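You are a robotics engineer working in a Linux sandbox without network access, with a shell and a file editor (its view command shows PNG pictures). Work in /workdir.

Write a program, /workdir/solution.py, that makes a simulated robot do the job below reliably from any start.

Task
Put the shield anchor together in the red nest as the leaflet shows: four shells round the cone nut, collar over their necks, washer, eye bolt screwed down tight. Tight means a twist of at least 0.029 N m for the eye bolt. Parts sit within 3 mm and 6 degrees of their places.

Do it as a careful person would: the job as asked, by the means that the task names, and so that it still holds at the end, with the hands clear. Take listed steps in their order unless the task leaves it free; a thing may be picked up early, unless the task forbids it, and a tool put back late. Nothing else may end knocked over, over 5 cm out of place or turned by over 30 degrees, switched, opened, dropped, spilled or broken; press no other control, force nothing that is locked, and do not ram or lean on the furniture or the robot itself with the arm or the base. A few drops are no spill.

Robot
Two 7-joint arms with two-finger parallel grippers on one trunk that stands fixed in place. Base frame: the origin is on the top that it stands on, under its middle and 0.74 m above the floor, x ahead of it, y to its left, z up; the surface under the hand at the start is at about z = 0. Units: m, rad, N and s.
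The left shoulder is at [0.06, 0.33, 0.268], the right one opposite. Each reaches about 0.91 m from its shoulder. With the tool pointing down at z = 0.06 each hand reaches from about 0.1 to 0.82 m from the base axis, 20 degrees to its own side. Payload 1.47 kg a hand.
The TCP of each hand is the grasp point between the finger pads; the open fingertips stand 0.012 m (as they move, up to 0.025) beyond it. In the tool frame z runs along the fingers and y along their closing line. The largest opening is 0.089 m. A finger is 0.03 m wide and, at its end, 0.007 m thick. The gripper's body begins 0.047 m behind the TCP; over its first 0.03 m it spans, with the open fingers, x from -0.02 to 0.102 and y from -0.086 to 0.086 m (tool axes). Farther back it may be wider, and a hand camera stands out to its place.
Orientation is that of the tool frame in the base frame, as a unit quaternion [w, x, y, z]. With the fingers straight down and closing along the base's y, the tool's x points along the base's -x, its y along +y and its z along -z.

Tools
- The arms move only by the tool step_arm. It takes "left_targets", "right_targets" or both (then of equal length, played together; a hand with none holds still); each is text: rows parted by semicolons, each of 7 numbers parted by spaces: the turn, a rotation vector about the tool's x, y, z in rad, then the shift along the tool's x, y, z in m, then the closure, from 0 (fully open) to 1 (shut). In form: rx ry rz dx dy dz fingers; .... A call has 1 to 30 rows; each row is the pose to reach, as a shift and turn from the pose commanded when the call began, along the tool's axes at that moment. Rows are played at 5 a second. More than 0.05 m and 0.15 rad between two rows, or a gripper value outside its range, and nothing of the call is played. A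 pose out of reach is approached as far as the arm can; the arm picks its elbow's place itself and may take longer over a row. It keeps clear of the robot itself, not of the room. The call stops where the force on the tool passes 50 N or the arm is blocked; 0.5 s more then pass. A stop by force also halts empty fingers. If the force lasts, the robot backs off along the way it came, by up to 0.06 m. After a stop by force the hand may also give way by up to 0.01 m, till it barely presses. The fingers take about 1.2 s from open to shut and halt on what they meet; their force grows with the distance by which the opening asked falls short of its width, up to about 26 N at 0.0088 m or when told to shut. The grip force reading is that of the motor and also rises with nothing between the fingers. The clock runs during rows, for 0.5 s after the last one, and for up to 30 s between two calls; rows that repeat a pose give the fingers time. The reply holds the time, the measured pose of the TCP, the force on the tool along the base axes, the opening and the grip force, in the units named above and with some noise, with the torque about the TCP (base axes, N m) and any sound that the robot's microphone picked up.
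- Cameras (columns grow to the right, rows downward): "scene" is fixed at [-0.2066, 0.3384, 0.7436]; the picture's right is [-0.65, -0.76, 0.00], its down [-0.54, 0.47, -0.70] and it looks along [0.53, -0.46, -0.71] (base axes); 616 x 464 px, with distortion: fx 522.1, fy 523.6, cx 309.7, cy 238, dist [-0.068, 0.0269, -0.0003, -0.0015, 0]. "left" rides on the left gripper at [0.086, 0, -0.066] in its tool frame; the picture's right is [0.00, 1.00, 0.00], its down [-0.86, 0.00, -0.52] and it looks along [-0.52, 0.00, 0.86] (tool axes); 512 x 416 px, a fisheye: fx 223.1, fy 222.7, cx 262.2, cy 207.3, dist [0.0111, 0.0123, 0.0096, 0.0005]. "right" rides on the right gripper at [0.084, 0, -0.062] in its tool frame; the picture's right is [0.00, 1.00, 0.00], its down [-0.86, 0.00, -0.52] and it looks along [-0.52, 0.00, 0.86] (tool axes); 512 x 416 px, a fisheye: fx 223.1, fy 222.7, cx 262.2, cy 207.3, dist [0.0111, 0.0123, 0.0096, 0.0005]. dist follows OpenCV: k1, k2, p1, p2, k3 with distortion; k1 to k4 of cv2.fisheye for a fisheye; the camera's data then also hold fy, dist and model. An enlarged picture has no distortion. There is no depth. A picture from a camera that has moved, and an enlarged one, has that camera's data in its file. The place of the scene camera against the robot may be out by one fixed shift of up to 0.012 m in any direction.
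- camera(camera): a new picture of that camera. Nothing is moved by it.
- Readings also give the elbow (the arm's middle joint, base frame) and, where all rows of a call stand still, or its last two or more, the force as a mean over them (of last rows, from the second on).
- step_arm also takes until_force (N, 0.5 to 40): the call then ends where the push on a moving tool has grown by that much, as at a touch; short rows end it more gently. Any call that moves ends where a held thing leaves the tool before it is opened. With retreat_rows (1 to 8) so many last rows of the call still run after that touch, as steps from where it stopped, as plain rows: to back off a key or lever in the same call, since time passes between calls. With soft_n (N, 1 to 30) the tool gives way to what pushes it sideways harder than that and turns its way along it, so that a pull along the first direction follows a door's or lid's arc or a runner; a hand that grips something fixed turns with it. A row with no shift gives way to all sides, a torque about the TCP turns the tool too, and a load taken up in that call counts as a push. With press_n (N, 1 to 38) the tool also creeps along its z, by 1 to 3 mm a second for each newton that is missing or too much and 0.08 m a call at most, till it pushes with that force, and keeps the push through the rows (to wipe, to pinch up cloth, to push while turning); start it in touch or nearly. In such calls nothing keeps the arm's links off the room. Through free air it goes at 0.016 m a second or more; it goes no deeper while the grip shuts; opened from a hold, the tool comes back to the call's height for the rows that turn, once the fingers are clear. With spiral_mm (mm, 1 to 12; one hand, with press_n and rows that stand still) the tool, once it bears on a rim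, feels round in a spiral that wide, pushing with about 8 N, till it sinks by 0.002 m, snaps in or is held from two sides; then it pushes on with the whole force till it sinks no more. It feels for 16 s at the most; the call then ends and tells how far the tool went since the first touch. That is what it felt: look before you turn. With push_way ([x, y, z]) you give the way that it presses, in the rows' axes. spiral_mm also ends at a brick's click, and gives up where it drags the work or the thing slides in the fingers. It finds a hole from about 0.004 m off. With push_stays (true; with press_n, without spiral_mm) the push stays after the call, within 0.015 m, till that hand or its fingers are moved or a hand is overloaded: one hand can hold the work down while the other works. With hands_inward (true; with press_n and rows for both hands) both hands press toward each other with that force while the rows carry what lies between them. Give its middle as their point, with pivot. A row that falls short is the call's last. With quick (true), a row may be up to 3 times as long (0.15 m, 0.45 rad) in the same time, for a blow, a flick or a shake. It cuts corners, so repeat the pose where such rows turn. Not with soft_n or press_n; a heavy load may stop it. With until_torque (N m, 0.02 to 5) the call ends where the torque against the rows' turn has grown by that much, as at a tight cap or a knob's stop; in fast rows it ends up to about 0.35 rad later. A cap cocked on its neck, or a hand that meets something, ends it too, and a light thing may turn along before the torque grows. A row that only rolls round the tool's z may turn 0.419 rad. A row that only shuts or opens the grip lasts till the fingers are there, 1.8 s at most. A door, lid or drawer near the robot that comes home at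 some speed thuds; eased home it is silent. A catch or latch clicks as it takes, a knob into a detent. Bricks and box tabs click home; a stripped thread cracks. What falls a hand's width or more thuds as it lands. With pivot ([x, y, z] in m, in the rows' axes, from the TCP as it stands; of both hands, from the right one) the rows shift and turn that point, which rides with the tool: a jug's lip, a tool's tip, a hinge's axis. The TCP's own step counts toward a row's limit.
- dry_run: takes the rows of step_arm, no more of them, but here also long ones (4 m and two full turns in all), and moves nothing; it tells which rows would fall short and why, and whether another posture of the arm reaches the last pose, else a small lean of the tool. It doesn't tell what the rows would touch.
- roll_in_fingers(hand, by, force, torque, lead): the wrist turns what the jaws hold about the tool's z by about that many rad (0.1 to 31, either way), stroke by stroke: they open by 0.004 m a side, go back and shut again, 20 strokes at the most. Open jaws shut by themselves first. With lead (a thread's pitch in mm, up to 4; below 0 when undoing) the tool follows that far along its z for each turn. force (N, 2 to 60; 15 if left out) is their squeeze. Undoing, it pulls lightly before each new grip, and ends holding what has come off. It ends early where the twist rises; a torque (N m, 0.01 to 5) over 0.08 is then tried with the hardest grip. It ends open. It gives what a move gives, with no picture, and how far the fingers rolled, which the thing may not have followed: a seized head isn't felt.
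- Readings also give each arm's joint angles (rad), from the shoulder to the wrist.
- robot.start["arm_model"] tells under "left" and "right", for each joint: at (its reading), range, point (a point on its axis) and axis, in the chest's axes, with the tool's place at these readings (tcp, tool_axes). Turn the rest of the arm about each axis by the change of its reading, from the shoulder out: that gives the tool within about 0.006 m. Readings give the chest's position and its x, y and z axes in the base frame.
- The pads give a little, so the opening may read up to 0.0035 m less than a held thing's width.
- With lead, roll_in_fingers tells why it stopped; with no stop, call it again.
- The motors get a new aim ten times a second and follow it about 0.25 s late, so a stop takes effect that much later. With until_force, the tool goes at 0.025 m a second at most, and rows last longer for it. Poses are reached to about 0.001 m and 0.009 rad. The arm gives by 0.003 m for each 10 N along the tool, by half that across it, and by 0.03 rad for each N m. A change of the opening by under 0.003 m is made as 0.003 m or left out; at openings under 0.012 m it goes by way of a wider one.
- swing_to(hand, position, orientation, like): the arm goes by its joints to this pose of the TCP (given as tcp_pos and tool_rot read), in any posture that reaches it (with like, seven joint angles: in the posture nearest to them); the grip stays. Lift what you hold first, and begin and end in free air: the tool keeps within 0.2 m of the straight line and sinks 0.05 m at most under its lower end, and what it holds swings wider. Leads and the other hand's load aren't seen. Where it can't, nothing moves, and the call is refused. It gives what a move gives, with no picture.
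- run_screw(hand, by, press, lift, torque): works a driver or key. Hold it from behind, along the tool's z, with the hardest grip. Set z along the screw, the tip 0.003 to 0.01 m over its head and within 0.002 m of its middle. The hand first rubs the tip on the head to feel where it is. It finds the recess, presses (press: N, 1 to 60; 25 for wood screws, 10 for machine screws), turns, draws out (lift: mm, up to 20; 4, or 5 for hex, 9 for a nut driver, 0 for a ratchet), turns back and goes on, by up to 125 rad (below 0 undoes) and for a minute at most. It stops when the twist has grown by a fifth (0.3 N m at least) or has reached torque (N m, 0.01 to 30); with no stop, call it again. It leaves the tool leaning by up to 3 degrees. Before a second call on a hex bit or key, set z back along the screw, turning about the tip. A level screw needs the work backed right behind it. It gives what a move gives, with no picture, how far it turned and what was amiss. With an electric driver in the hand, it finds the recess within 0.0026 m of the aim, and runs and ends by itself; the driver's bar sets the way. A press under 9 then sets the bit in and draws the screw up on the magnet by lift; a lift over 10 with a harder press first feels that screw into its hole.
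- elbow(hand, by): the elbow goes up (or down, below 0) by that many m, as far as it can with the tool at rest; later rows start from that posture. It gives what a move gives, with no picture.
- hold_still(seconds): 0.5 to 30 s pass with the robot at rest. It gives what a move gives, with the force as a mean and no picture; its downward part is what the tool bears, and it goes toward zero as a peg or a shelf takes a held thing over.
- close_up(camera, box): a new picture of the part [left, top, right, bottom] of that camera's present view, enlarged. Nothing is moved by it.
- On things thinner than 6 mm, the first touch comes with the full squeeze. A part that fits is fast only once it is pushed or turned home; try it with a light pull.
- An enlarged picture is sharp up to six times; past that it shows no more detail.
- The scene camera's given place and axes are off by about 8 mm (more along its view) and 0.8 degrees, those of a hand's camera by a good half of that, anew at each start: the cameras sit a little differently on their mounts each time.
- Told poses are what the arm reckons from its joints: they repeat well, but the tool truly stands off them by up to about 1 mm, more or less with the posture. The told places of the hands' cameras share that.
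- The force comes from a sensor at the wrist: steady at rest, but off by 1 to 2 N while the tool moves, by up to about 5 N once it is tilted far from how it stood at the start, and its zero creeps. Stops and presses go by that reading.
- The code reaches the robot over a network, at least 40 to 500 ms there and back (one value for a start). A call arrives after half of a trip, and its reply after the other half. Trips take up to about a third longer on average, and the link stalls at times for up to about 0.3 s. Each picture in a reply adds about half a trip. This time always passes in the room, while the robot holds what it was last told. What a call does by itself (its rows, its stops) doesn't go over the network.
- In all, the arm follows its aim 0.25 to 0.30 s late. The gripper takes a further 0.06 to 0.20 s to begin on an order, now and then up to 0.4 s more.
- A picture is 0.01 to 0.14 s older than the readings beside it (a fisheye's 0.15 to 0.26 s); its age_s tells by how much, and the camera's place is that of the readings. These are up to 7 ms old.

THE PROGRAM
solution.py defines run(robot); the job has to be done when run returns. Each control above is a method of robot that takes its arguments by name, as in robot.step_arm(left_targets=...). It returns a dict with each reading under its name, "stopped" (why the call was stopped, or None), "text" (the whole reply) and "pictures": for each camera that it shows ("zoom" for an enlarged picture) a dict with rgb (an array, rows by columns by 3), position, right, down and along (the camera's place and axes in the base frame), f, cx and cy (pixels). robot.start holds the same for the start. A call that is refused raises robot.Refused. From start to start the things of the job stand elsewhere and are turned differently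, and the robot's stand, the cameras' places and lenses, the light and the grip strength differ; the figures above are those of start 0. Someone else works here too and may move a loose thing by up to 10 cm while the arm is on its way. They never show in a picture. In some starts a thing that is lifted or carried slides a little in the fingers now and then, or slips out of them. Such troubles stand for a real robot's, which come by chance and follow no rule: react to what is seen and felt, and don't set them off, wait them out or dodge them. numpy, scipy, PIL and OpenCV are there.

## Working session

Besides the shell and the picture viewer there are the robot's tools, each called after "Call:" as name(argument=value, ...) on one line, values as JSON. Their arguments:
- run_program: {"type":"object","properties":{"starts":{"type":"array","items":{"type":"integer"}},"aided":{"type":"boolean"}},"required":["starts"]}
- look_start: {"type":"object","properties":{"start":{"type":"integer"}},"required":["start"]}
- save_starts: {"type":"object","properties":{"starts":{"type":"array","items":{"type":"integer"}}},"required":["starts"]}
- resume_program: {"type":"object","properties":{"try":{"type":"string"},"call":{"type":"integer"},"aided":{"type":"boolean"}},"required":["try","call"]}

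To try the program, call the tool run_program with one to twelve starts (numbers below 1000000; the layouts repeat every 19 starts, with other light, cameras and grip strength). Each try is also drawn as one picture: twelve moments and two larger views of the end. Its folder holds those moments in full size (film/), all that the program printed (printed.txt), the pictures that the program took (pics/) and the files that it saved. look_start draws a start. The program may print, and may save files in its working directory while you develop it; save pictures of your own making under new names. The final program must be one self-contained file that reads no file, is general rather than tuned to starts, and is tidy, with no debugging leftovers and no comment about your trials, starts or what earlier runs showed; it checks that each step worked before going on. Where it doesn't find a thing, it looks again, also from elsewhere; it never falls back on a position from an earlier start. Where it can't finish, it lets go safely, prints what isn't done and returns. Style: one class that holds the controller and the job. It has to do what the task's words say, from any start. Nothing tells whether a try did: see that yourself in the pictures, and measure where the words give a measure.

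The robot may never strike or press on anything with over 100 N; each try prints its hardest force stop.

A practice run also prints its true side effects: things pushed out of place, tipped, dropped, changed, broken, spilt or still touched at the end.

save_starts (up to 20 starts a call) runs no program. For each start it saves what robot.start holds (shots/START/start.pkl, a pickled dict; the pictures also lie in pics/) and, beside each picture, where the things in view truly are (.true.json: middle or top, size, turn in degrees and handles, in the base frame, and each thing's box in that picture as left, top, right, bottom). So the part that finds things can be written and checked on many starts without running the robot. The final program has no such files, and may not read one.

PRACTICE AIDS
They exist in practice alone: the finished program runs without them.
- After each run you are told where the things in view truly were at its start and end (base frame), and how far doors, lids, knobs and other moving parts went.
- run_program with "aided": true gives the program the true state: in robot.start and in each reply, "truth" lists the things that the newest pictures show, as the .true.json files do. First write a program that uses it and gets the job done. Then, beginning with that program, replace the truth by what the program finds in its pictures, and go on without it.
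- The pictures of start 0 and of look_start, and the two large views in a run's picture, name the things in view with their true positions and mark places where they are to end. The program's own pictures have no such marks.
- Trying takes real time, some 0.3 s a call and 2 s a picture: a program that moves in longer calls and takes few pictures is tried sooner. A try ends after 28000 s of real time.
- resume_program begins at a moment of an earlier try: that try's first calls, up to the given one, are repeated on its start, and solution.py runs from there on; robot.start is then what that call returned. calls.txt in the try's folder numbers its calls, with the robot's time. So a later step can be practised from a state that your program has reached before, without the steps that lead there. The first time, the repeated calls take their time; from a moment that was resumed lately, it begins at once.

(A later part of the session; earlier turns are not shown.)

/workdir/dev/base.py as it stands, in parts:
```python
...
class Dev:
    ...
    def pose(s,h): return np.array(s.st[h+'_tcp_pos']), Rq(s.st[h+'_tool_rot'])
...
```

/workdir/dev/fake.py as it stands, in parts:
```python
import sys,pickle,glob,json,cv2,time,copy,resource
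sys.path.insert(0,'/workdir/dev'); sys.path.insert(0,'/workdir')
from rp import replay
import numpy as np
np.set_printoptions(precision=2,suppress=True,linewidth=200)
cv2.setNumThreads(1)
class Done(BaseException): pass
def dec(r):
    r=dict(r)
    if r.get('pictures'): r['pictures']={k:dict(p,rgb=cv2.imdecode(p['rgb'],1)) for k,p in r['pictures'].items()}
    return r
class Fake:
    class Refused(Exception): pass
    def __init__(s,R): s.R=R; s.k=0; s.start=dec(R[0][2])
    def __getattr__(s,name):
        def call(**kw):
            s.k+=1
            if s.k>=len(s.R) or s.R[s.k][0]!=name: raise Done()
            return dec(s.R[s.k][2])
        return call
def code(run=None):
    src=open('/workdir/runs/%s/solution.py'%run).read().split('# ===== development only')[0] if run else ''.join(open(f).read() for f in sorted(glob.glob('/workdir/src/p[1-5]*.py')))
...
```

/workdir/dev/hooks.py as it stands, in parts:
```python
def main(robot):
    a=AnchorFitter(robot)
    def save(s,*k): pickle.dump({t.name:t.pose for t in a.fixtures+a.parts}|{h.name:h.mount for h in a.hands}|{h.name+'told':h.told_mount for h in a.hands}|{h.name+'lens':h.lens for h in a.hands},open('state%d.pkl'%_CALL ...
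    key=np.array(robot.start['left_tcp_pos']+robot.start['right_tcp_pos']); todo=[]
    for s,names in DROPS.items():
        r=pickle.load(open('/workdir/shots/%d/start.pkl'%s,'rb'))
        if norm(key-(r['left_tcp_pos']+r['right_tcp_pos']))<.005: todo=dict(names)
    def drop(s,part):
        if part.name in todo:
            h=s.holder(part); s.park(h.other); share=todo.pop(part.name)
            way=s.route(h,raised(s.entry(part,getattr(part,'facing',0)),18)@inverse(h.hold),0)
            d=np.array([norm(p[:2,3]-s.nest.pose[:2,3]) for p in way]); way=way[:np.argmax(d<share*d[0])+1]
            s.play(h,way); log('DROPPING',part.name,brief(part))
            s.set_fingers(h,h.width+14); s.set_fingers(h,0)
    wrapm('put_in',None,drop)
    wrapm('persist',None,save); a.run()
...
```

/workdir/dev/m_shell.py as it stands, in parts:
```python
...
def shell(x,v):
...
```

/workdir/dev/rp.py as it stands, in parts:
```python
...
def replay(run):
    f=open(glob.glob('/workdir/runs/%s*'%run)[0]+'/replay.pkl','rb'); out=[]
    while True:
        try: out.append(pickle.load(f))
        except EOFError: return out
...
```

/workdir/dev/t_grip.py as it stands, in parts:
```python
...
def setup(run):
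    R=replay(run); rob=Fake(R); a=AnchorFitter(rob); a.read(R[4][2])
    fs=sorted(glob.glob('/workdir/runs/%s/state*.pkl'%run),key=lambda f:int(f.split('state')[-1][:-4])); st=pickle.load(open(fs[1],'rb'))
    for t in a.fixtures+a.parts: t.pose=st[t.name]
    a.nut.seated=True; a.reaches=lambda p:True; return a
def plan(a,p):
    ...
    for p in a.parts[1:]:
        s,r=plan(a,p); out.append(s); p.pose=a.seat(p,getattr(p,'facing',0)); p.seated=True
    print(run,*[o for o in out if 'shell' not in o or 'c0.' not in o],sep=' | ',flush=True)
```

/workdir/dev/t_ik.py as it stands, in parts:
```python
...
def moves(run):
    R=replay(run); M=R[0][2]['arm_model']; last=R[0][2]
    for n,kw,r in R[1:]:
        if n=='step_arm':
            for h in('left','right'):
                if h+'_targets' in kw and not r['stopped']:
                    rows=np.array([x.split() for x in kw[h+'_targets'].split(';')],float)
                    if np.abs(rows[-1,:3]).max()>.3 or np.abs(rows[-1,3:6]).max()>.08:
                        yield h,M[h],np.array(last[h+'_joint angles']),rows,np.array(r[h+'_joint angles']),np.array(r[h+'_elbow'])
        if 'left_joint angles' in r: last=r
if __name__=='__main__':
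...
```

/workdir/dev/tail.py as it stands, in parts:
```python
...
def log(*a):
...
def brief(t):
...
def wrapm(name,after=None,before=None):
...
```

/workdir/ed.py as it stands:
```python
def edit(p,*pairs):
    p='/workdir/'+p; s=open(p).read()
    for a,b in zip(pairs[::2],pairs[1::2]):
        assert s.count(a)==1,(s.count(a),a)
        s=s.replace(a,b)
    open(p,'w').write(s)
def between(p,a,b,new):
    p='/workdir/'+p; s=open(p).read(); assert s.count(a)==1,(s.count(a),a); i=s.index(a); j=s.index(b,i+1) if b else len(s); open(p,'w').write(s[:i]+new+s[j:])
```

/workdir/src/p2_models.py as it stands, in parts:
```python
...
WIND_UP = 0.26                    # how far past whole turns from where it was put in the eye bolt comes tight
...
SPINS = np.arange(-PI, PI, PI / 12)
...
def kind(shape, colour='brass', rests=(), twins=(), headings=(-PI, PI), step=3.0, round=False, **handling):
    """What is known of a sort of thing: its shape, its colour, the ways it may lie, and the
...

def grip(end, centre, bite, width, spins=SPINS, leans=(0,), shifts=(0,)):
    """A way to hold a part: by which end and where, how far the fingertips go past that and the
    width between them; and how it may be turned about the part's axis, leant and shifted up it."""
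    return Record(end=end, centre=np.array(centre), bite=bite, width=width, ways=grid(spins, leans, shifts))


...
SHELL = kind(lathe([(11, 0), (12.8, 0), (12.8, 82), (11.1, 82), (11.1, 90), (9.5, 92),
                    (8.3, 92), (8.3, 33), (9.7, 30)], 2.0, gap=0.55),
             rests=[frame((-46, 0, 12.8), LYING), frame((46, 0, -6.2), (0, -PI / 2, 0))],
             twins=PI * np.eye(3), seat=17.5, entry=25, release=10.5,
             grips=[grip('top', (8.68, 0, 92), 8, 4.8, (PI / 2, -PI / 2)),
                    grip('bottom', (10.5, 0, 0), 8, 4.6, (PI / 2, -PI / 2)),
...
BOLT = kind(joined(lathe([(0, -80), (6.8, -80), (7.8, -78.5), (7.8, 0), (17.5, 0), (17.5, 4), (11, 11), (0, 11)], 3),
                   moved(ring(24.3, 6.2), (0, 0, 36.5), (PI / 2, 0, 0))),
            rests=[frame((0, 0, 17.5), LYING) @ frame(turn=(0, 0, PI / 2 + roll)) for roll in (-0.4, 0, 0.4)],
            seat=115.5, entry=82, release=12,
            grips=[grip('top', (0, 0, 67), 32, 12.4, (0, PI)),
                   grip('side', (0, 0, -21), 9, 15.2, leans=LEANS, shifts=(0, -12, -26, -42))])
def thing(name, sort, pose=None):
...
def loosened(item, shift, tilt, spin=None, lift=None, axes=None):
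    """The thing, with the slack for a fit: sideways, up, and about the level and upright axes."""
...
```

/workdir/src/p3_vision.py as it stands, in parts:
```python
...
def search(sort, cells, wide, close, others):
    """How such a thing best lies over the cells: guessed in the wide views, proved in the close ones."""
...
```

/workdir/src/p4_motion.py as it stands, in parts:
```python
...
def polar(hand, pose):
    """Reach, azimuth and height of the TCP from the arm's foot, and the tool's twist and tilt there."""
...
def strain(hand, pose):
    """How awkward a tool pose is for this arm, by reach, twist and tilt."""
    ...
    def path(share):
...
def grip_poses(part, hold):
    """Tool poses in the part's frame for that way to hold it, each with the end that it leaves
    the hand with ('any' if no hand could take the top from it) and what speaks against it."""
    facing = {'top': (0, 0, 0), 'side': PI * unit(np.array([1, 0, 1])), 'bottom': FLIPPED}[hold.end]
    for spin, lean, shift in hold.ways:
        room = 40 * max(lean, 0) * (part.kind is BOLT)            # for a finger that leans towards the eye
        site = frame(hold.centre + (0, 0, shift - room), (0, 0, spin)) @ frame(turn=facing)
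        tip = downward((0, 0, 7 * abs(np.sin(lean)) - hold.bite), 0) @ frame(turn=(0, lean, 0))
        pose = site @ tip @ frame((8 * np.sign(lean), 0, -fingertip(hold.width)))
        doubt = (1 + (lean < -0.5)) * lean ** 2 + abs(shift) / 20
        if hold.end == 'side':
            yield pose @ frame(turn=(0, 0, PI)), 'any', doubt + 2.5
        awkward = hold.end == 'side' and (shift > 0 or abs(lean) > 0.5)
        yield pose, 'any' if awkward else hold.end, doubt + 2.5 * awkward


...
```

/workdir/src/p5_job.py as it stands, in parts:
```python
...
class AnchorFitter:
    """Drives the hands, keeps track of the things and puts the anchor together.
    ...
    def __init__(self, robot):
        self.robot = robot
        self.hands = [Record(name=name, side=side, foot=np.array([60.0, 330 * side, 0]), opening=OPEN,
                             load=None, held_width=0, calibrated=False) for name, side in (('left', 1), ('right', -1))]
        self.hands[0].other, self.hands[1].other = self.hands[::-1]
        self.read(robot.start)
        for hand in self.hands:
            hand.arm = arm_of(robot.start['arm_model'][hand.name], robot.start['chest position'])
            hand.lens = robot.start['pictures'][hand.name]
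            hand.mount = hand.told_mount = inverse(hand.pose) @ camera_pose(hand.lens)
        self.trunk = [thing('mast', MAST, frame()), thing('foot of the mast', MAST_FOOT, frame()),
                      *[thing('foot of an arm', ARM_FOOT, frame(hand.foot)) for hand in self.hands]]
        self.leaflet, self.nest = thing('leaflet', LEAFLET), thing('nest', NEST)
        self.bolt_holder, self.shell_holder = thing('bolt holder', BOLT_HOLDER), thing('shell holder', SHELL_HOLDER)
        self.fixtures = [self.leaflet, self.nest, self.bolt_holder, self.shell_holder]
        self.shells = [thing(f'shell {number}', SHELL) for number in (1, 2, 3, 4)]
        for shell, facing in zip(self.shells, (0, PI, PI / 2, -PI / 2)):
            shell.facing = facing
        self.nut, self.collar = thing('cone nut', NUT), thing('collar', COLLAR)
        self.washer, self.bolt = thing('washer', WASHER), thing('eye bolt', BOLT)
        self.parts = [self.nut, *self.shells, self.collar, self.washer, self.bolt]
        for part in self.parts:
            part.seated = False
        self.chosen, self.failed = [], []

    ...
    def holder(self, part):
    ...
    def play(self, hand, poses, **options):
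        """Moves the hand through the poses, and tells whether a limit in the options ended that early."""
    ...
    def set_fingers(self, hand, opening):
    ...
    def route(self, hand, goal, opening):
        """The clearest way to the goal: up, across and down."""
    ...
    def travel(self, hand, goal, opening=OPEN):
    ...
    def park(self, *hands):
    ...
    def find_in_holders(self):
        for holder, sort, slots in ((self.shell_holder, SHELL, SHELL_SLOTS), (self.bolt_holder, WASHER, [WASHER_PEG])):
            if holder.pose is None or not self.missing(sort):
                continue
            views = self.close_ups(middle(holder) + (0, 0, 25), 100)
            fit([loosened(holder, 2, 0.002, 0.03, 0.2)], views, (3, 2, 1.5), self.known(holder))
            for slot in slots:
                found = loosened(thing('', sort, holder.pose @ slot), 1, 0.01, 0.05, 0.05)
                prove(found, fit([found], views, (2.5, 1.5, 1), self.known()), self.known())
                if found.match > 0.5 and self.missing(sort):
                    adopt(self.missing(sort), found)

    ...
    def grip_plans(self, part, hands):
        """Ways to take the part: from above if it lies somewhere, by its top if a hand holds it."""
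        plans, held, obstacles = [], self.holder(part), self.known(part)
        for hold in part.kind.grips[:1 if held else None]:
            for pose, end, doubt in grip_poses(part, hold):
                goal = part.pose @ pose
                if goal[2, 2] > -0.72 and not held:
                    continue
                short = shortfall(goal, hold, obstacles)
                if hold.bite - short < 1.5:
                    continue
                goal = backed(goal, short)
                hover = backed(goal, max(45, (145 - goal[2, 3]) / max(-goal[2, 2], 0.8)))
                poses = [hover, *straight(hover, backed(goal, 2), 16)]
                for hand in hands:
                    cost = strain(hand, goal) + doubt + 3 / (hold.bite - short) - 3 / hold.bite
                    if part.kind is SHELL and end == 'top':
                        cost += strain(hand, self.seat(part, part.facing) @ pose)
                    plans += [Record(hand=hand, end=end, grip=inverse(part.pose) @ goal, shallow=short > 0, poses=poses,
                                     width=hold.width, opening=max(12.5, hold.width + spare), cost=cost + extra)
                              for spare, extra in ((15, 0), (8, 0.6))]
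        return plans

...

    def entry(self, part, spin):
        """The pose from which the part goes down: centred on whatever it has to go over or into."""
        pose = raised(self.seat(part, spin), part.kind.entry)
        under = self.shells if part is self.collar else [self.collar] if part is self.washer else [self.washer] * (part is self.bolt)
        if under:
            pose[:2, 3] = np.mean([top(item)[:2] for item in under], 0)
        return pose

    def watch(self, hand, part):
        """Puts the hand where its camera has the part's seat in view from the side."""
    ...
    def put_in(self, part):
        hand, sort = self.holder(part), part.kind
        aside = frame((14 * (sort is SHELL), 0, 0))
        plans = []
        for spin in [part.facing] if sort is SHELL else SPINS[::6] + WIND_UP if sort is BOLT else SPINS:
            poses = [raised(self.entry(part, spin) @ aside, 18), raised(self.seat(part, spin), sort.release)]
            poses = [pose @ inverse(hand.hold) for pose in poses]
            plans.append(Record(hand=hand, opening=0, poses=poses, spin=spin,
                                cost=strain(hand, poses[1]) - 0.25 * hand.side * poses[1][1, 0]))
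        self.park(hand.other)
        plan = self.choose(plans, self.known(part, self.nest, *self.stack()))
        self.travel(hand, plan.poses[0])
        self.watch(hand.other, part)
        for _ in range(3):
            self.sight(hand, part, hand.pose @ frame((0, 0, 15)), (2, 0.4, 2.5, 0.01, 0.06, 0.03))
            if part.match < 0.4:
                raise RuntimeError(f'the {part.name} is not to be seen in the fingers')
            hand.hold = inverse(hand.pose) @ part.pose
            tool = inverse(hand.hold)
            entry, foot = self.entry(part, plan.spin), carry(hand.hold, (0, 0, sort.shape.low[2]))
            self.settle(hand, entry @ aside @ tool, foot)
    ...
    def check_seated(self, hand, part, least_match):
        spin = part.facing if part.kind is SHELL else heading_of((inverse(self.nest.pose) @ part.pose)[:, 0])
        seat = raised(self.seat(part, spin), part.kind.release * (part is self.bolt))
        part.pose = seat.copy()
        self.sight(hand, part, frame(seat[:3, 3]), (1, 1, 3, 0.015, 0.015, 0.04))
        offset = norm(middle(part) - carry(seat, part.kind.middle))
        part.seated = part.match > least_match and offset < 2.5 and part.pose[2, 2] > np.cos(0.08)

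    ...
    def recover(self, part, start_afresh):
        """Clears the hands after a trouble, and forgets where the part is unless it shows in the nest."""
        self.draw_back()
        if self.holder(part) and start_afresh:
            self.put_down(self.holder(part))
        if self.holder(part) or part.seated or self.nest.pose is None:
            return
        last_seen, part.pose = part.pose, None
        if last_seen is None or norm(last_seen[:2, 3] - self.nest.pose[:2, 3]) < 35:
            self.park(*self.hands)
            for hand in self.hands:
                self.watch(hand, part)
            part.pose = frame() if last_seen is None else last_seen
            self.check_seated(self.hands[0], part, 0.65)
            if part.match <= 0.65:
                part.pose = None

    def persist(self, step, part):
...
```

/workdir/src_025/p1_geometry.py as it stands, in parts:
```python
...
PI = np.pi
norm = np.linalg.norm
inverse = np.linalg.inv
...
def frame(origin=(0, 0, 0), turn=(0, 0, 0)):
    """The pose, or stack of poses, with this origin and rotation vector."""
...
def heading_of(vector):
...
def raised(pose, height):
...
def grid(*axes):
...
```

```bash
cd /workdir && python - <<'EOF'
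from ed import *
edit('src/p5_job.py',
'''        for shell, facing in zip(self.shells, (0, PI, PI / 2, -PI / 2)):
            shell.facing = facing
''','',
'''            part.seated = False
        self.chosen''','''            part.seated, part.spin = False, 0
        self.chosen''',
'''                        cost += strain(hand, self.seat(part, part.facing) @ pose)''',
'''                        cost += min(strain(hand, self.seat(part, spin) @ pose) for spin in self.spins(part))''',
'''    def entry(self, part, spin):''','''    def spins(self, part):
        """The turns with which the part may go in."""
        if part.kind is SHELL:
            return [spin for spin in SPINS[::6] if not any(shell.seated and shell.spin == spin for shell in self.shells)]
        return SPINS[::6] + WIND_UP if part is self.bolt else SPINS

    def entry(self, part, spin):''',
'''        for spin in [part.facing] if sort is SHELL else SPINS[::6] + WIND_UP if sort is BOLT else SPINS:''','''        for spin in self.spins(part):''',
'''        self.travel(hand, plan.poses[0])
        self.watch(hand.other, part)''','''        part.spin = plan.spin
        self.travel(hand, plan.poses[0])
        self.watch(hand.other, part)''',
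'''        spin = part.facing if part.kind is SHELL else heading_of((inverse(self.nest.pose) @ part.pose)[:, 0])
        seat = raised(self.seat(part, spin), part.kind.release * (part is self.bolt))''',
'''        seat = raised(self.seat(part, part.spin), part.kind.release * (part is self.bolt))''',
'''            for slot in slots:
                found = loosened(thing('', sort, holder.pose @ slot), 1, 0.01, 0.05, 0.05)''',
'''            for pose in sorted(holder.pose @ slots, key=lambda pose: min(polar(hand, pose)[0] for hand in self.hands)):
                found = loosened(thing('', sort, pose), 1, 0.01, 0.05, 0.05)''',
'''        last_seen, part.pose = part.pose, None
        if last_seen is None or norm(last_seen[:2, 3] - self.nest.pose[:2, 3]) < 35:
            self.park(*self.hands)
            for hand in self.hands:
                self.watch(hand, part)
            part.pose = frame() if last_seen is None else last_seen
            self.check_seated(self.hands[0], part, 0.65)
            if part.match <= 0.65:
                part.pose = None
''','''        last_seen, part.pose = part.pose, None
        if last_seen is not None and norm(last_seen[:2, 3] - self.nest.pose[:2, 3]) < 35:
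            self.park(*self.hands)
            for hand in self.hands:
                self.watch(hand, part)
            self.check_seated(self.hands[0], part, 0.6)
            if part.match <= 0.6:
                part.pose = None
''')
edit('dev/t_grip.py',"p.pose=a.seat(p,getattr(p,'facing',0)); p.seated=True","p.spin=min(a.spins(p),key=lambda s:strain(r.hand,a.seat(p,s)@r.grip)) if r else 0; p.pose=a.seat(p,p.spin); p.seated=True",
"    a.nut.seated=True;","    for s,q in zip(a.shells,sorted([s.pose for s in a.shells],key=lambda q:min(polar(h,q)[0] for h in a.hands))): s.pose=q\n    a.nut.seated=True;")
EOF
python dev/t_grip.py 025_start1 025_start13 023_start6 023_start12 023_start8 | sed 's/| collar.*//'; grep "collar" runs/023_start0/log.txt | head -12 | cut -c1-150
```

```text
025_start1 | shell 1:l top c3.0 g24.4 e499 w1.22 o20 sh0 n8 0.1s | shell 4:r top c2.2 g30.0 e309 w0.90 o20 sh0 n8 0.1s 
025_start13 | shell 1:l top c4.2 g30.0 e504 w1.17 o20 sh0 n8 0.1s | shell 4:r top c2.9 g30.0 e314 w0.82 o20 sh0 n8 0.1s 
023_start6 | shell 1:r top c4.4 g15.6 e308 w0.91 o20 sh0 n8 0.2s 
023_start12 | shell 1:r top c2.0 g30.0 e426 w0.88 o20 sh0 n8 0.1s 
023_start8 | shell 3:l top c1.3 g30.0 e212 w0.87 o20 sh0 n8 0.1s | shell 4:l top c1.5 g30.0 e316 w0.76 o20 sh0 n8 0.1s 
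   67 #42    collar [252.7  -7.5  13.1] tilt(-75.6 -14.3 +0) hd-166 m0.00/0
  426 #261 INSTALL collar
  437 #263 RECOVER collar False
  443 #270   sight collar [264.7  -6.1  99.3] tilt(0.0 -0.4 +1) hd114 m0.35/332 nest [264.7  -6.3  -0.4] tilt(0.1 -0.0 +1) hd0 m0.75/367  [27]
  443 #270 INSTALL collar
  443 #270 survey for collar
  570 #323    collar [ 275.8 -293.4    0. ] tilt(0.2 0.1 +1) hd-1 m0.35/332
  604 #329   locate collar [ 274.8 -290.9    0. ] tilt(-0.1 0.5 +1) hd2 m0.84/171 [33]
  616 #337   locate collar [ 273.9 -291.1    0.1] tilt(0.1 0.2 +1) hd3 m0.91/165 [34]
  627 #344   took collar top right w26.0
  634 #351   sight collar [266.3  -6.7 130.6] tilt(-0.2 -0.2 +1) hd-73 m0.85/191 nest [266.4  -6.6  -0.6] tilt(-0.0 0.1 +1) hd0 m0.82/444 slid [ 1.3  
  646 #360   sight collar [267.   -6.7  99.7] tilt(0.6 0.3 +1) hd-75 m0.79/424 nest [266.6  -7.1  -0.7] tilt(0.0 0.1 +1) hd0 m0.77/474  [36]
```

```bash
cd /workdir && python - <<'EOF'
from ed import *
edit('src/p2_models.py',"grip('top', (8.68, 0, 92), 8, 4.8, (PI / 2, -PI / 2)),","grip('top', (8.68, 0, 92), 8, 4.8, (PI / 2, -PI / 2), (0, -0.25, 0.25)),")
edit('src/p4_motion.py',"        doubt = (1 + (lean < -0.5)) * lean ** 2 + abs(shift) / 20\n","        doubt = (14 if hold.width < 5 else 1 + (lean < -0.5)) * lean ** 2 + abs(shift) / 20\n")
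EOF
python dev/t_grip.py 025_start1 025_start13 023_start6 023_start12 023_start8 025_start15| sed 's/| collar.*//'; python - <<'EOF'
import sys; sys.path.insert(0,'/workdir/dev')
from fake import *
for run in ('025_start13',):
    R=replay(run)
    for k in (161,162): print(R[k][2].get('left_elbow'),R[k][2].get('left_tcp_pos'),R[k][2].get('left_joint angles'))
    print(max(r['left_elbow'][1] for n,k,r in R[170:] if 'left_elbow' in r))
for run in ('025_start1','023_start6','023_start12'):
    R=replay(run); print(run,max(r['left_elbow'][1] for n,k,r in R if 'left_elbow' in r))
EOF
```

```text
025_start1 | shell 1:l top c1.6 g30.0 e440 w1.24 o20 sh0 n24 0.1s | shell 4:r top c2.2 g30.0 e309 w0.90 o20 sh0 n24 0.1s 
025_start13 | shell 1:l top c1.5 g30.0 e436 w1.23 o20 sh0 n24 0.2s | shell 4:r top c2.9 g30.0 e314 w0.82 o20 sh0 n24 0.1s 
023_start6 | shell 1:r top c4.4 g15.6 e308 w0.91 o20 sh0 n24 0.2s 
023_start12 | shell 1:r top c1.4 g13.1 e426 w0.66 o20 sh0 n24 0.1s | shell 4:r top c1.4 g30.0 e426 w0.89 o20 sh0 n24 0.1s 
023_start8 | shell 3:l top c1.3 g30.0 e212 w0.87 o20 sh0 n24 0.1s | shell 4:l top c1.5 g30.0 e316 w0.76 o20 sh0 n24 0.1s 
025_start15 | shell 4:l top c1.7 g30.0 e244 w1.12 o20 sh0 n24 0.1s 
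[-0.1381, 0.469, 0.4421] [0.1857, 0.1912, 0.1912] [0.646, -1.122, 0.164, 2.92, 0.148, 1.344, -0.213]
[-0.1278, 0.4899, 0.434] [0.1633, 0.1763, 0.1778] [0.752, -1.152, 0.222, 2.965, 0.195, 1.319, -0.428]
0.4991
025_start1 0.5261
023_start6 0.6071
023_start12 0.5429
```

```bash
cd /workdir && python - <<'EOF'
from ed import *
edit('src/p2_models.py',"(PI / 2, -PI / 2), (0, -0.25, 0.25)),","(PI / 2, -PI / 2), (0, -0.25, 0.25), fuss=14),",
'''leans=(0,), shifts=(0,)):
    """A way to hold a part: by which end and where, how far the fingertips go past that and the
    width between them; and how it may be turned about the part's axis, leant and shifted up it."""
    return Record(end=end, centre=np.array(centre), bite=bite, width=width, ways=grid(spins, leans, shifts))
''','''leans=(0,), shifts=(0,), fuss=1):
    """A way to hold a part: by which end and where, how far the fingertips go past that, and the
    width between them; how it may be turned about the part's axis, leant, and shifted up the
    axis; and how much a lean speaks against it."""
    return Record(end=end, centre=np.array(centre), bite=bite, width=width, fuss=fuss,
                  ways=grid(spins, leans, shifts))
''')
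edit('src/p4_motion.py',"(14 if hold.width < 5 else 1 + (lean < -0.5)) * lean ** 2","(hold.fuss + (lean < -0.5)) * lean ** 2")
EOF
cat > dev/hooks_drop.py <<'EOF'
def main(robot):
    a=AnchorFitter(robot)
    def save(s,*k): pickle.dump({t.name:t.pose for t in a.fixtures+a.parts}|{h.name:h.mount for h in a.hands}|{h.name+'told':h.told_mount for h in a.hands}|{h.name+'lens':h.lens for h in a.hands},open('state%d.pkl'%_CALLS[0],'wb'))
    rng=np.random.default_rng(SEED+int(1e4*abs(robot.start['left_tcp_pos'][0])+1e7*abs(robot.start['right_tcp_pos'][1])))
    todo={p.name:rng.uniform(0,1) for p in a.parts if rng.random()<CHANCE.get(p.name,.3)}; log('DROPS',todo)
    def drop(s,part):
        if part.name in todo:
            h=s.holder(part); s.park(h.other); share=todo.pop(part.name)
            spin=min(s.spins(part),key=lambda q:strain(h,s.seat(part,q)@inverse(h.hold)))
            way=s.route(h,raised(s.entry(part,spin),18)@inverse(h.hold),0)
            d=np.array([norm(p[:2,3]-s.nest.pose[:2,3]) for p in way]); n=int(share*np.argmax(d<d[-1]+45))
            if n: s.play(h,way[:n])
            log('DROPPING',part.name,brief(part)); h.opening=h.width+14
            s.play(h,way[n:n+2]+way[n+1:n+2]); s.set_fingers(h,0)
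    wrapm('put_in',None,drop)
    wrapm('persist',None,save); a.run()
SEED=1; CHANCE={'cone nut':.3,'collar':.5,'washer':.8,'eye bolt':.5,'shell 1':.4,'shell 2':.4,'shell 3':.4,'shell 4':.4}
EOF
cp dev/hooks_drop.py dev/hooks.py; ./build.sh dev
```

```text
1644 solution.py
```

Call:
run_program(starts=[0,2,3,5,7,9,13,14,16,17])

```text
start 0: the program ran to its end; ended at 1400 s after 764 calls; force stops 0; side effects: none; picture: runs/026_start0/film.png
truly, at the start (base frame, m): cone nut middle [0.356, 0.028, 0.018], turned 122.0 degrees; shield shell middle [0.215, 0.192, 0.06], turned 153.0 degrees; shield shell middle [0.186, 0.135, 0.06], turned 153.0 degrees; shield shell middle [0.275, 0.161, 0.06], turned 153.0 degrees; shield shell middle [0.246, 0.104, 0.06], turned 153.0 degrees; shield collar middle [0.273, -0.291, 0.006], turned 164.0 degrees; thick washer middle [0.188, -0.175, 0.025], turned -109.0 degrees; eye bolt middle [0.338, -0.046, 0.018], turned -61.0 degrees; shield anchor leaflet middle [0.542, -0.075, 0.133], turned -88.0 degrees; shell holder middle [0.23, 0.148, 0.019], turned -117.0 degrees; eye bolt holder middle [0.233, -0.154, 0.029], turned -109.0 degrees
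truly, at the end (base frame, m): shield shell middle [0.256, -0.005, 0.063], turned -179.0 degrees; shield shell middle [0.265, -0.014, 0.063], turned -93.0 degrees; shield shell middle [0.275, -0.004, 0.063], turned 3.0 degrees; shield shell middle [0.265, 0.004, 0.063], turned 92.0 degrees; shield collar middle [0.265, -0.005, 0.105], turned -56.0 degrees; thick washer middle [0.265, -0.005, 0.112], turned 10.0 degrees; eye bolt middle [0.265, -0.005, 0.107], turned 86.0 degrees; eye bolt holder middle [0.233, -0.155, 0.029], turned -109.0 degrees; shell holder middle [0.23, 0.148, 0.019], turned -117.0 degrees
Trying again, since the shell 4 slipped out of the left hand.
Trying again, since the washer slipped out of the left hand.
Trying again, since the eye bolt slipped out of the right hand.
The shield anchor is together and its eye bolt is tight.
t=1400 real=2971 cpu=228

start 2: the program ran to its end; ended at 1883 s after 979 calls; force stops 0; side effects: none; picture: runs/026_start2/film.png
truly, at the start (base frame, m): cone nut middle [0.393, 0.089, 0.018], turned -50.0 degrees; shield shell middle [0.269, 0.251, 0.06], turned -166.0 degrees; shield shell middle [0.284, 0.189, 0.06], turned -166.0 degrees; shield shell middle [0.334, 0.268, 0.06], turned -166.0 degrees; shield shell middle [0.35, 0.206, 0.06], turned -166.0 degrees; shield collar middle [0.22, -0.043, 0.006], turned -31.0 degrees; thick washer middle [0.358, -0.139, 0.025], turned -83.0 degrees; eye bolt middle [0.421, -0.2, 0.017], turned -73.0 degrees; shield anchor leaflet middle [0.618, -0.03, 0.133], turned -91.0 degrees; eye bolt holder middle [0.39, -0.101, 0.029], turned -83.0 degrees; shell holder middle [0.309, 0.228, 0.019], turned -76.0 degrees
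truly, at the end (base frame, m): cone nut middle [0.315, 0.045, 0.03], turned 8.0 degrees; shield shell middle [0.316, 0.036, 0.063], turned -86.0 degrees; shield shell middle [0.305, 0.044, 0.063], turned -177.0 degrees; shield shell middle [0.35, 0.182, 0.06], turned 111.0 degrees; shield shell middle [0.315, 0.055, 0.063], turned 90.0 degrees; shield collar middle [0.22, -0.043, 0.006], turned -31.0 degrees; thick washer middle [0.358, -0.139, 0.025], turned -83.0 degrees; eye bolt middle [0.421, -0.2, 0.017], turned -73.0 degrees; shell holder middle [0.309, 0.228, 0.019], turned -76.0 degrees; eye bolt holder middle [0.39, -0.101, 0.029], turned -83.0 degrees; folded red t-shirt middle [0.259, -0.742, 0.029], turned -89.0 degrees; folded red t-shirt middle [0.266, -0.739, 0.009], turned -91.0 degrees
Trying again, since the shell 3 slipped out of the left hand.
Trying again, since the fingers met something on the way to the shell 4.
Trying again, since no hand has a clear way there.
Trying again, since the shell 4 is not to be seen.
Trying again, since no hand has a clear way there.
Trying again, since the shell 4 is not to be seen.
Trying again, since the shell 4 is not where it was.
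Trying again, since the shell 4 is not to be seen.
Trying again, since no hand has a clear way there.
Stopped, since the shell 4 gives trouble again and again. Not done: put in the shell 4, put in the collar, put in the washer, put in the eye bolt, screw the eye bolt down tight
t=1883 real=3402 cpu=565

start 3: the program ran to its end; ended at 2665 s after 1395 calls; force stops 0; side effects: none; picture: runs/026_start3/film.png
truly, at the start (base frame, m): cone nut middle [0.372, 0.006, 0.018], turned 165.0 degrees; shield shell middle [0.355, 0.21, 0.06], turned 178.0 degrees; shield shell middle [0.353, 0.146, 0.06], turned 178.0 degrees; shield shell middle [0.423, 0.208, 0.06], turned 178.0 degrees; shield shell middle [0.421, 0.144, 0.06], turned 178.0 degrees; shield collar middle [0.279, -0.044, 0.006], turned 60.0 degrees; thick washer middle [0.253, -0.226, 0.025], turned -75.0 degrees; eye bolt middle [0.434, -0.203, 0.018], turned 1.0 degrees; shell holder middle [0.388, 0.177, 0.019], turned -92.0 degrees; eye bolt holder middle [0.279, -0.184, 0.029], turned -75.0 degrees; shield anchor leaflet middle [0.611, 0.03, 0.133], turned -92.0 degrees
truly, at the end (base frame, m): shield shell middle [0.325, 0.045, 0.063], turned 0.0 degrees; shield shell middle [0.315, 0.036, 0.063], turned -91.0 degrees; shield shell middle [0.305, 0.045, 0.063], turned -179.0 degrees; shield shell middle [0.315, 0.055, 0.063], turned 89.0 degrees; shield collar middle [0.315, 0.045, 0.105], turned -167.0 degrees; thick washer middle [0.315, 0.045, 0.113], turned 25.0 degrees; eye bolt middle [0.311, -0.055, 0.073], turned -152.0 degrees; eye bolt holder middle [0.279, -0.184, 0.029], turned -74.0 degrees; shell holder middle [0.388, 0.177, 0.019], turned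 -92.0 degrees; folded red t-shirt middle [0.259, -0.742, 0.029], turned -89.0 degrees; folded red t-shirt middle [0.266, -0.739, 0.009], turned -91.0 degrees
Trying again, since the cone nut slipped out of the left hand.
Trying again, since the shell 1 slipped out of the left hand.
Trying again, since the washer slipped out of the right hand.
Trying again, since the eye bolt slipped out of the left hand.
Trying again, since the eye bolt is not to be seen.
Trying again, since the eye bolt is not to be seen.
Trying again, since the eye bolt is not to be seen.
Trying again, since the eye bolt is not to be seen.
Trying again, since the eye bolt is not to be seen.
Trying again, since the eye bolt is not to be seen.
Trying again, since the eye bolt is not to be seen.
Stopped, since the eye bolt gives trouble again and again. Not done: put in the eye bolt, screw the eye bolt down tight
t=2665 real=4668 cpu=661

start 5: the program ran to its end; ended at 1477 s after 698 calls; force stops 0; side effects: none; picture: runs/026_start5/film.png
truly, at the start (base frame, m): cone nut middle [0.322, -0.385, 0.011], turned 117.0 degrees; shield shell middle [0.359, 0.106, 0.06], turned -170.0 degrees; shield shell middle [0.369, 0.042, 0.06], turned -170.0 degrees; shield shell middle [0.426, 0.117, 0.06], turned -170.0 degrees; shield shell middle [0.436, 0.054, 0.06], turned -170.0 degrees; shield collar middle [0.236, 0.07, 0.006], turned -127.0 degrees; thick washer middle [0.315, -0.261, 0.025], turned -107.0 degrees; eye bolt middle [0.299, -0.145, 0.018], turned 175.0 degrees; shield anchor leaflet middle [0.611, 0.003, 0.133], turned -93.0 degrees; shell holder middle [0.397, 0.08, 0.019], turned -80.0 degrees; eye bolt holder middle [0.359, -0.239, 0.029], turned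 -107.0 degrees
truly, at the end (base frame, m): cone nut middle [0.315, -0.005, 0.03], turned -104.0 degrees; shield shell middle [0.291, 0.114, 0.01], turned 44.0 degrees; shield shell middle [0.315, -0.014, 0.063], turned -89.0 degrees; shield shell middle [0.512, 0.101, 0.003], turned -3.0 degrees; shield shell middle [0.435, 0.055, 0.06], turned -172.0 degrees; shield collar middle [0.236, 0.07, 0.006], turned -127.0 degrees; thick washer middle [0.315, -0.261, 0.025], turned -107.0 degrees; eye bolt middle [0.299, -0.145, 0.018], turned 175.0 degrees; eye bolt holder middle [0.359, -0.239, 0.029], turned -107.0 degrees
Trying again, since the shell 1 slipped out of the left hand.
Trying again, since the shell 2 slipped out of the left hand.
Trying again, since the fingers did not shut on the shell 2.
Trying again, since no hand has a clear way there.
Trying again, since no hand has a clear way there.
Trying again, since no hand has a clear way there.
Trying again, since no hand has a clear way there.
Trying again, since no hand has a clear way there.
Trying again, since no hand has a clear way there.
Stopped, since the shell 2 gives trouble again and again. Not done: put in the shell 2, put in the shell 3, put in the shell 4, put in the collar, put in the washer, put in the eye bolt, screw the eye bolt down tight
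t=1476 real=2807 cpu=568

start 7: the program ran to its end; ended at 2057 s after 1194 calls; force stops 0; side effects: none; picture: runs/026_start7/film.png
truly, at the start (base frame, m): cone nut middle [0.243, -0.196, 0.018], turned -142.0 degrees; shield shell middle [0.322, 0.309, 0.06], turned -156.0 degrees; shield shell middle [0.348, 0.251, 0.06], turned -156.0 degrees; shield shell middle [0.384, 0.337, 0.06], turned -156.0 degrees; shield shell middle [0.41, 0.279, 0.06], turned -156.0 degrees; shield collar middle [0.153, 0.185, 0.006], turned -103.0 degrees; thick washer middle [0.255, -0.054, 0.025], turned -103.0 degrees; eye bolt middle [0.173, 0.026, 0.018], turned 32.0 degrees; shell holder middle [0.366, 0.294, 0.019], turned -66.0 degrees; shield anchor leaflet middle [0.541, -0.119, 0.133], turned -79.0 degrees; eye bolt holder middle [0.298, -0.028, 0.029], turned -103.0 degrees
truly, at the end (base frame, m): shield shell middle [0.324, 0.095, 0.063], turned -4.0 degrees; shield shell middle [0.315, 0.086, 0.063], turned -91.0 degrees; shield shell middle [0.315, 0.105, 0.063], turned 89.0 degrees; shield shell middle [0.305, 0.095, 0.063], turned 180.0 degrees; shield collar middle [0.315, 0.095, 0.105], turned -99.0 degrees; thick washer middle [0.315, 0.095, 0.112], turned -40.0 degrees; eye bolt middle [0.315, 0.095, 0.107], turned 82.0 degrees; shell holder middle [0.365, 0.294, 0.019], turned -66.0 degrees; folded red t-shirt middle [0.259, -0.692, 0.029], turned -89.0 degrees; folded red t-shirt middle [0.266, -0.689, 0.009], turned -91.0 degrees; shield anchor leaflet middle [0.541, -0.119, 0.133], turned -79.0 degrees
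Trying again, since the cone nut is not where it was.
Trying again, since the shell 3 slipped out of the left hand.
Trying again, since the shell 4 slipped out of the left hand.
Trying again, since the collar slipped out of the left hand.
Trying again, since the washer slipped out of the left hand.
Trying again, since the fingers did not shut on the washer.
Trying again, since the fingers did not shut on the washer.
Trying again, since the washer is not where it was.
Trying again, since the eye bolt stands over its seat.
Trying again, since the eye bolt stands over its seat.
The shield anchor is together and its eye bolt is tight.
t=2057 real=4278 cpu=418

start 9: the program ran to its end; ended at 1398 s after 803 calls; force stops 0; side effects: none; picture: runs/026_start9/film.png
truly, at the start (base frame, m): cone nut middle [0.43, 0.047, 0.018], turned 81.0 degrees; shield shell middle [0.3, 0.249, 0.06], turned 165.0 degrees; shield shell middle [0.284, 0.187, 0.06], turned 165.0 degrees; shield shell middle [0.366, 0.232, 0.06], turned 165.0 degrees; shield shell middle [0.349, 0.17, 0.06], turned 165.0 degrees; shield collar middle [0.368, -0.1, 0.006], turned 69.0 degrees; thick washer middle [0.151, -0.138, 0.025], turned -103.0 degrees; eye bolt middle [0.091, -0.151, 0.018], turned -21.0 degrees; shield anchor leaflet middle [0.588, -0.001, 0.133], turned -93.0 degrees; shell holder middle [0.325, 0.21, 0.019], turned -105.0 degrees; eye bolt holder middle [0.193, -0.113, 0.029], turned -103.0 degrees
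truly, at the end (base frame, m): cone nut middle [0.315, -0.005, 0.03], turned 156.0 degrees; shield shell middle [0.459, -0.305, 0.003], turned 2.0 degrees; shield shell middle [0.315, -0.014, 0.063], turned -89.0 degrees; shield shell middle [0.305, -0.005, 0.063], turned -179.0 degrees; shield shell middle [0.315, 0.005, 0.063], turned 89.0 degrees; shield collar middle [0.368, -0.1, 0.006], turned 69.0 degrees; thick washer middle [0.151, -0.138, 0.025], turned -103.0 degrees; eye bolt middle [0.091, -0.151, 0.018], turned -21.0 degrees; shell holder middle [0.325, 0.21, 0.019], turned -105.0 degrees; eye bolt holder middle [0.193, -0.113, 0.029], turned -103.0 degrees
Trying again, since the shell 1 slipped out of the left hand.
Trying again, since the fingers did not shut on the shell 4.
Trying again, since the fingers did not shut on the shell 4.
Trying again, since the fingers did not shut on the shell 4.
Trying again, since the fingers did not shut on the shell 4.
Trying again, since the fingers did not shut on the shell 4.
Trying again, since no hand has a clear way there.
Trying again, since the fingers did not shut on the shell 4.
Trying again, since the fingers did not shut on the shell 4.
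Stopped, since the shell 4 gives trouble again and again. Not done: put in the shell 4, put in the collar, put in the washer, put in the eye bolt, screw the eye bolt down tight
t=1398 real=2427 cpu=316

start 13: the program ran to its end; ended at 1600 s after 932 calls; force stops 0; side effects: none; picture: runs/026_start13/film.png
truly, at the start (base frame, m): cone nut middle [0.342, 0.027, 0.018], turned 34.0 degrees; shield shell middle [0.142, 0.173, 0.06], turned -172.0 degrees; shield shell middle [0.151, 0.109, 0.06], turned -172.0 degrees; shield shell middle [0.21, 0.182, 0.06], turned -172.0 degrees; shield shell middle [0.219, 0.119, 0.06], turned -172.0 degrees; shield collar middle [0.194, 0.01, 0.01], turned 8.0 degrees; thick washer middle [0.197, -0.303, 0.025], turned -100.0 degrees; eye bolt middle [0.346, -0.329, 0.017], turned 25.0 degrees; shield anchor leaflet middle [0.514, -0.155, 0.133], turned -90.0 degrees; eye bolt holder middle [0.238, -0.275, 0.029], turned -100.0 degrees; shell holder middle [0.18, 0.146, 0.019], turned -82.0 degrees
truly, at the end (base frame, m): cone nut middle [0.215, -0.054, 0.03], turned -45.0 degrees; shield shell middle [0.217, -0.065, 0.063], turned -79.0 degrees; shield shell middle [0.209, 0.027, 0.006], turned 50.0 degrees; shield shell middle [0.215, -0.045, 0.063], turned 89.0 degrees; shield shell middle [0.205, -0.055, 0.063], turned 180.0 degrees; shield collar middle [0.176, 0.024, 0.006], turned -19.0 degrees; thick washer middle [0.197, -0.303, 0.025], turned -100.0 degrees; eye bolt middle [0.346, -0.329, 0.017], turned 25.0 degrees; eye bolt holder middle [0.238, -0.275, 0.029], turned -100.0 degrees; shield anchor leaflet middle [0.514, -0.155, 0.133], turned -90.0 degrees; shell holder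 middle [0.181, 0.143, 0.019], turned -81.0 degrees
Trying again, since the cone nut slipped out of the left hand.
Trying again, since the shell 3 slipped out of the left hand.
Trying again, since the fingers did not shut on the shell 4.
Trying again, since the fingers met something on the way to the shell 4.
Trying again, since the fingers did not shut on the shell 4.
Trying again, since the fingers did not shut on the shell 4.
Trying again, since the fingers did not shut on the shell 4.
Trying again, since the fingers did not shut on the shell 4.
Trying again, since the fingers did not shut on the shell 4.
Trying again, since the shell 4 slipped out of the right hand.
Stopped, since the shell 4 gives trouble again and again. Not done: put in the shell 4, put in the collar, put in the washer, put in the eye bolt, screw the eye bolt down tight
t=1600 real=2863 cpu=342

start 14: the program ran to its end; ended at 1226 s after 731 calls; force stops 0; side effects: none; picture: runs/026_start14/film.png
truly, at the start (base frame, m): cone nut middle [0.389, 0.004, 0.018], turned 145.0 degrees; shield shell middle [0.275, 0.293, 0.06], turned 171.0 degrees; shield shell middle [0.265, 0.23, 0.06], turned 171.0 degrees; shield shell middle [0.342, 0.283, 0.06], turned 171.0 degrees; shield shell middle [0.333, 0.219, 0.06], turned 171.0 degrees; shield collar middle [0.325, 0.019, 0.006], turned 68.0 degrees; thick washer middle [0.27, -0.143, 0.025], turned -108.0 degrees; eye bolt middle [0.164, 0.122, 0.018], turned -21.0 degrees; shield anchor leaflet middle [0.537, -0.015, 0.133], turned -88.0 degrees; shell holder middle [0.304, 0.256, 0.019], turned -99.0 degrees; eye bolt holder middle [0.315, -0.122, 0.029], turned -108.0 degrees
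truly, at the end (base frame, m): shield shell middle [0.274, 0.095, 0.063], turned -1.0 degrees; shield shell middle [0.265, 0.085, 0.063], turned -90.0 degrees; shield shell middle [0.255, 0.096, 0.063], turned 176.0 degrees; shield shell middle [0.265, 0.104, 0.063], turned 86.0 degrees; shield collar middle [0.265, 0.095, 0.105], turned 156.0 degrees; thick washer middle [0.265, 0.095, 0.112], turned 91.0 degrees; eye bolt middle [0.265, 0.095, 0.107], turned -99.0 degrees; shell holder middle [0.304, 0.256, 0.019], turned -99.0 degrees; eye bolt holder middle [0.315, -0.122, 0.029], turned -108.0 degrees; folded red t-shirt middle [0.209, -0.692, 0.029], turned -89.0 degrees; folded red t-shirt middle [0.216, -0.689, 0.009], turned -91.0 degrees
Trying again, since the collar slipped out of the left hand.
Trying again, since the washer slipped out of the left hand.
Trying again, since no hand has a clear way there.
Trying again, since no hand has a clear way there.
Trying again, since no hand has a clear way there.
The shield anchor is together and its eye bolt is tight.
t=1226 real=2638 cpu=180

start 16: the program ran to its end; ended at 2090 s after 939 calls; force stops 0; side effects: none; picture: runs/026_start16/film.png
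truly, at the start (base frame, m): cone nut middle [0.34, -0.053, 0.018], turned 89.0 degrees; shield shell middle [0.284, 0.294, 0.06], turned 175.0 degrees; shield shell middle [0.278, 0.23, 0.06], turned 175.0 degrees; shield shell middle [0.352, 0.287, 0.06], turned 175.0 degrees; shield shell middle [0.346, 0.223, 0.06], turned 175.0 degrees; shield collar middle [0.126, 0.176, 0.006], turned 63.0 degrees; thick washer middle [0.267, -0.194, 0.025], turned -107.0 degrees; eye bolt middle [0.212, -0.084, 0.018], turned -87.0 degrees; shield anchor leaflet middle [0.511, -0.022, 0.133], turned -92.0 degrees; eye bolt holder middle [0.311, -0.171, 0.029], turned -107.0 degrees; shell holder middle [0.315, 0.259, 0.019], turned -95.0 degrees
truly, at the end (base frame, m): cone nut middle [0.215, 0.095, 0.03], turned -34.0 degrees; shield shell middle [0.24, 0.253, 0.014], turned 31.0 degrees; shield shell middle [0.215, 0.086, 0.063], turned -92.0 degrees; shield shell middle [0.216, 0.105, 0.063], turned 87.0 degrees; shield shell middle [0.263, 0.167, 0.003], turned -136.0 degrees; shield collar middle [0.126, 0.176, 0.006], turned 63.0 degrees; thick washer middle [0.268, -0.193, 0.025], turned -107.0 degrees; eye bolt middle [0.212, -0.084, 0.018], turned -87.0 degrees; shell holder middle [0.314, 0.259, 0.019], turned -95.0 degrees; eye bolt holder middle [0.312, -0.171, 0.029], turned -107.0 degrees; folded red t-shirt middle [0.159, -0.692, 0.029], turned -89.0 degrees; folded red t-shirt middle [0.166, -0.689, 0.009], turned -91.0 degrees
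Trying again, since the cone nut slipped out of the right hand.
Trying again, since the shell 1 slipped out of the left hand.
Trying again, since the shell 2 slipped out of the left hand.
Trying again, since the shell 3 slipped out of the left hand.
Trying again, since the fingers did not shut on the shell 3.
Trying again, since the fingers did not shut on the shell 3.
Trying again, since the fingers did not shut on the shell 3.
Trying again, since the shell 3 slipped out of the left hand.
Trying again, since the shell 3 slipped out of the right hand.
Trying again, since the fingers did not shut on the shell 3.
Trying again, since the right hand fell short of its goal.
Stopped, since the shell 3 gives trouble again and again. Not done: put in the shell 3, put in the shell 4, put in the collar, put in the washer, put in the eye bolt, screw the eye bolt down tight
t=2090 real=3602 cpu=516

start 17: the program ran to its end; ended at 669 s after 470 calls; force stops 0; side effects: shield collar is still touched; picture: runs/026_start17/film.png
truly, at the start (base frame, m): cone nut middle [0.161, 0.097, 0.018], turned 160.0 degrees; shield shell middle [0.294, 0.364, 0.06], turned -166.0 degrees; shield shell middle [0.31, 0.302, 0.06], turned -166.0 degrees; shield shell middle [0.36, 0.38, 0.06], turned -166.0 degrees; shield shell middle [0.376, 0.318, 0.06], turned -166.0 degrees; shield collar middle [0.083, 0.016, 0.006], turned 13.0 degrees; thick washer middle [0.245, -0.053, 0.025], turned -81.0 degrees; eye bolt middle [0.351, -0.104, 0.018], turned 101.0 degrees; shield anchor leaflet middle [0.553, -0.009, 0.133], turned -87.0 degrees; eye bolt holder middle [0.275, -0.014, 0.029], turned -81.0 degrees; shell holder middle [0.335, 0.341, 0.019],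 turned -76.0 degrees
truly, at the end (base frame, m): shield shell middle [0.265, 0.155, 0.063], turned 92.0 degrees; shield shell middle [0.265, 0.135, 0.063], turned -88.0 degrees; shield shell middle [0.255, 0.145, 0.063], turned 179.0 degrees; shield shell middle [0.275, 0.145, 0.063], turned 0.0 degrees; shield collar middle [0.187, 0.156, 0.119], turned -47.0 degrees; thick washer middle [0.245, -0.053, 0.025], turned -81.0 degrees; eye bolt middle [0.351, -0.104, 0.018], turned 101.0 degrees; eye bolt holder middle [0.275, -0.014, 0.029], turned -81.0 degrees; shell holder middle [0.335, 0.341, 0.019], turned -76.0 degrees; shield anchor leaflet middle [0.553, -0.009, 0.133], turned -87.0 degrees
Trying again, since the shell 1 slipped out of the left hand.
Trying again, since the collar slipped out of the right hand.
Trying again, since no hand has a clear way there.
Trying again, since no hand has a clear way there.
Trying again, since no hand has a clear way there.
Trying again, since no hand has a clear way there.
Trying again, since no hand has a clear way there.
Trying again, since no hand has a clear way there.
Trying again, since no hand has a clear way there.
Stopped, since the collar gives trouble again and again. Not done: put in the collar, put in the washer, put in the eye bolt, screw the eye bolt down tight
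The hands are not clear, since no hand has a clear way there.
t=650 real=1298 cpu=119
```

```bash
cd /workdir && cat > lg.py <<'EOF'
import sys,re,glob
# lg.py run from_call to_call : condensed log
a,b=int(sys.argv[2]),int(sys.argv[3]); seated=set()
for l in open(glob.glob('/workdir/runs/%s*'%sys.argv[1])[0]+'/log.txt'):
    m=re.match(r'\s*\d+ #(\d+)\s+(.*)',l)
    if not m or not a<=int(m[1])<=b: continue
    s=re.sub(r'\s+',' ',m[2]).replace('[ ','[')
    if re.match(r'tops|leaflet|nest \[|bolt holder|shell holder|search|SOUND|stop: .*as much as|release \w+ F|RECOVER|survey|INSTALL|plan \w+ .* open 89 polar|seam ',s): continue
    if re.match(r'(cone nut|shell \d|collar|washer|eye bolt) \[',s):
        n=re.match(r'[^\[]*',s)[0].strip()
        if n not in sys.argv[4:]: continue
    if s.startswith('aloft') and float(re.search(r' m(\d\.\d+)',s)[1])<.45: continue
    s=re.sub(r' nest \[.*?/\d+','',s)
    print('#'+m[1],s[:150])
EOF
python lg.py 026_start9 330 560 "shell 4"
```

```text
#342 aloft BOLT bolt holder 5 [89.9 -157.6 15.5] tilt(-20.8 -69.2 +0) hd-111 m0.69/1017 [38]
#342 shell 4 [286.3 106.7 14. ] tilt(-79.7 -10.3 +0) hd-170 m0.78/0
#345 plan left cost 1.40 gap 29.7 elbow 405 wrist 0.67 open 32 side polar [298.4 -50.9 29.9 -118.9 -16.2 8.2]
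#349 locate shell 4 [283.6 105.7 13.2] tilt(-79.8 -10.1 +0) hd-170 m0.77/311 [39]
#350 plan left cost 1.39 gap 30.0 elbow 369 wrist 0.69 open 32 side polar [297.6 -51.3 30.3 -118.7 -17.4 8.5]
#358 locate shell 4 [283.6 105.9 13.5] tilt(-79.6 -10.3 +0) hd-170 m0.93/310 [40]
#362 touched; to go [-0.9 0.4 -2.2] tcp z 28.8
#367 TROUBLE in take : the fingers did not shut on the shell 4 
#413 aloft BOLT bolt holder 5 [90. -157.7 16.2] tilt(-20.9 -69.1 +0) hd-111 m0.62/1013 [46]
#413 shell 4 [288.5 105.6 13.1] tilt(-77.7 -12.3 +0) hd-168 m0.78/0
#416 plan left cost 2.26 gap 30.0 elbow 433 wrist 0.35 open 32 side polar [301.4 -51. 26.7 -116.7 -0.2 -0.7]
#420 locate shell 4 [285.2 104.1 13.5] tilt(-77.6 -12.3 +0) hd-168 m0.83/316 [47]
#421 plan left cost 2.17 gap 30.0 elbow 425 wrist 0.36 open 32 side polar [300.5 -51.7 26.8 -116. 0.4 -0.7]
#429 locate shell 4 [285.6 104.1 13.1] tilt(-77.7 -12.3 +0) hd-168 m0.83/325 [48]
#433 touched; to go [-0.1 0.6 -2.7] tcp z 25.5
#438 TROUBLE in take : the fingers did not shut on the shell 4 
#484 aloft BOLT bolt holder 5 [89.6 -157.4 15.6] tilt(-21.5 -68.4 +0) hd-112 m0.61/1011 [54]
#484 shell 4 [290. 94.1 13.9] tilt(-77.6 -12.4 +0) hd-168 m0.76/0
#487 plan left cost 2.06 gap 27.9 elbow 426 wrist 0.41 open 32 side polar [308.6 -52.2 30.7 -115.7 17.5 -6.7]
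#491 locate shell 4 [286.9 92.7 13.7] tilt(-77.7 -12.3 +0) hd-168 m0.82/324 [55]
#492 plan left cost 1.85 gap 29.2 elbow 416 wrist 0.40 open 32 side polar [307.8 -52.8 30.1 -115.1 17.1 -6.8]
#500 locate shell 4 [286.6 92.9 13.3] tilt(-77.6 -12.4 +0) hd-168 m0.84/399 [56]
#504 touched; to go [0.4 0.2 -2.6] tcp z 28.9
#509 TROUBLE in take : the fingers did not shut on the shell 4 
#555 aloft BOLT bolt holder 5 [89.9 -157.5 15.7] tilt(-20.8 -69.2 +0) hd-111 m0.69/1019 [62]
#555 shell 4 [288.1 104.3 14.1] tilt(-78.1 -11.9 +0) hd-168 m0.81/0
#558 plan right cost 2.06 gap 30.0 elbow 343 wrist 0.87 open 32 side polar [465.8 65.9 30. 125.9 14.1 11.4]
```

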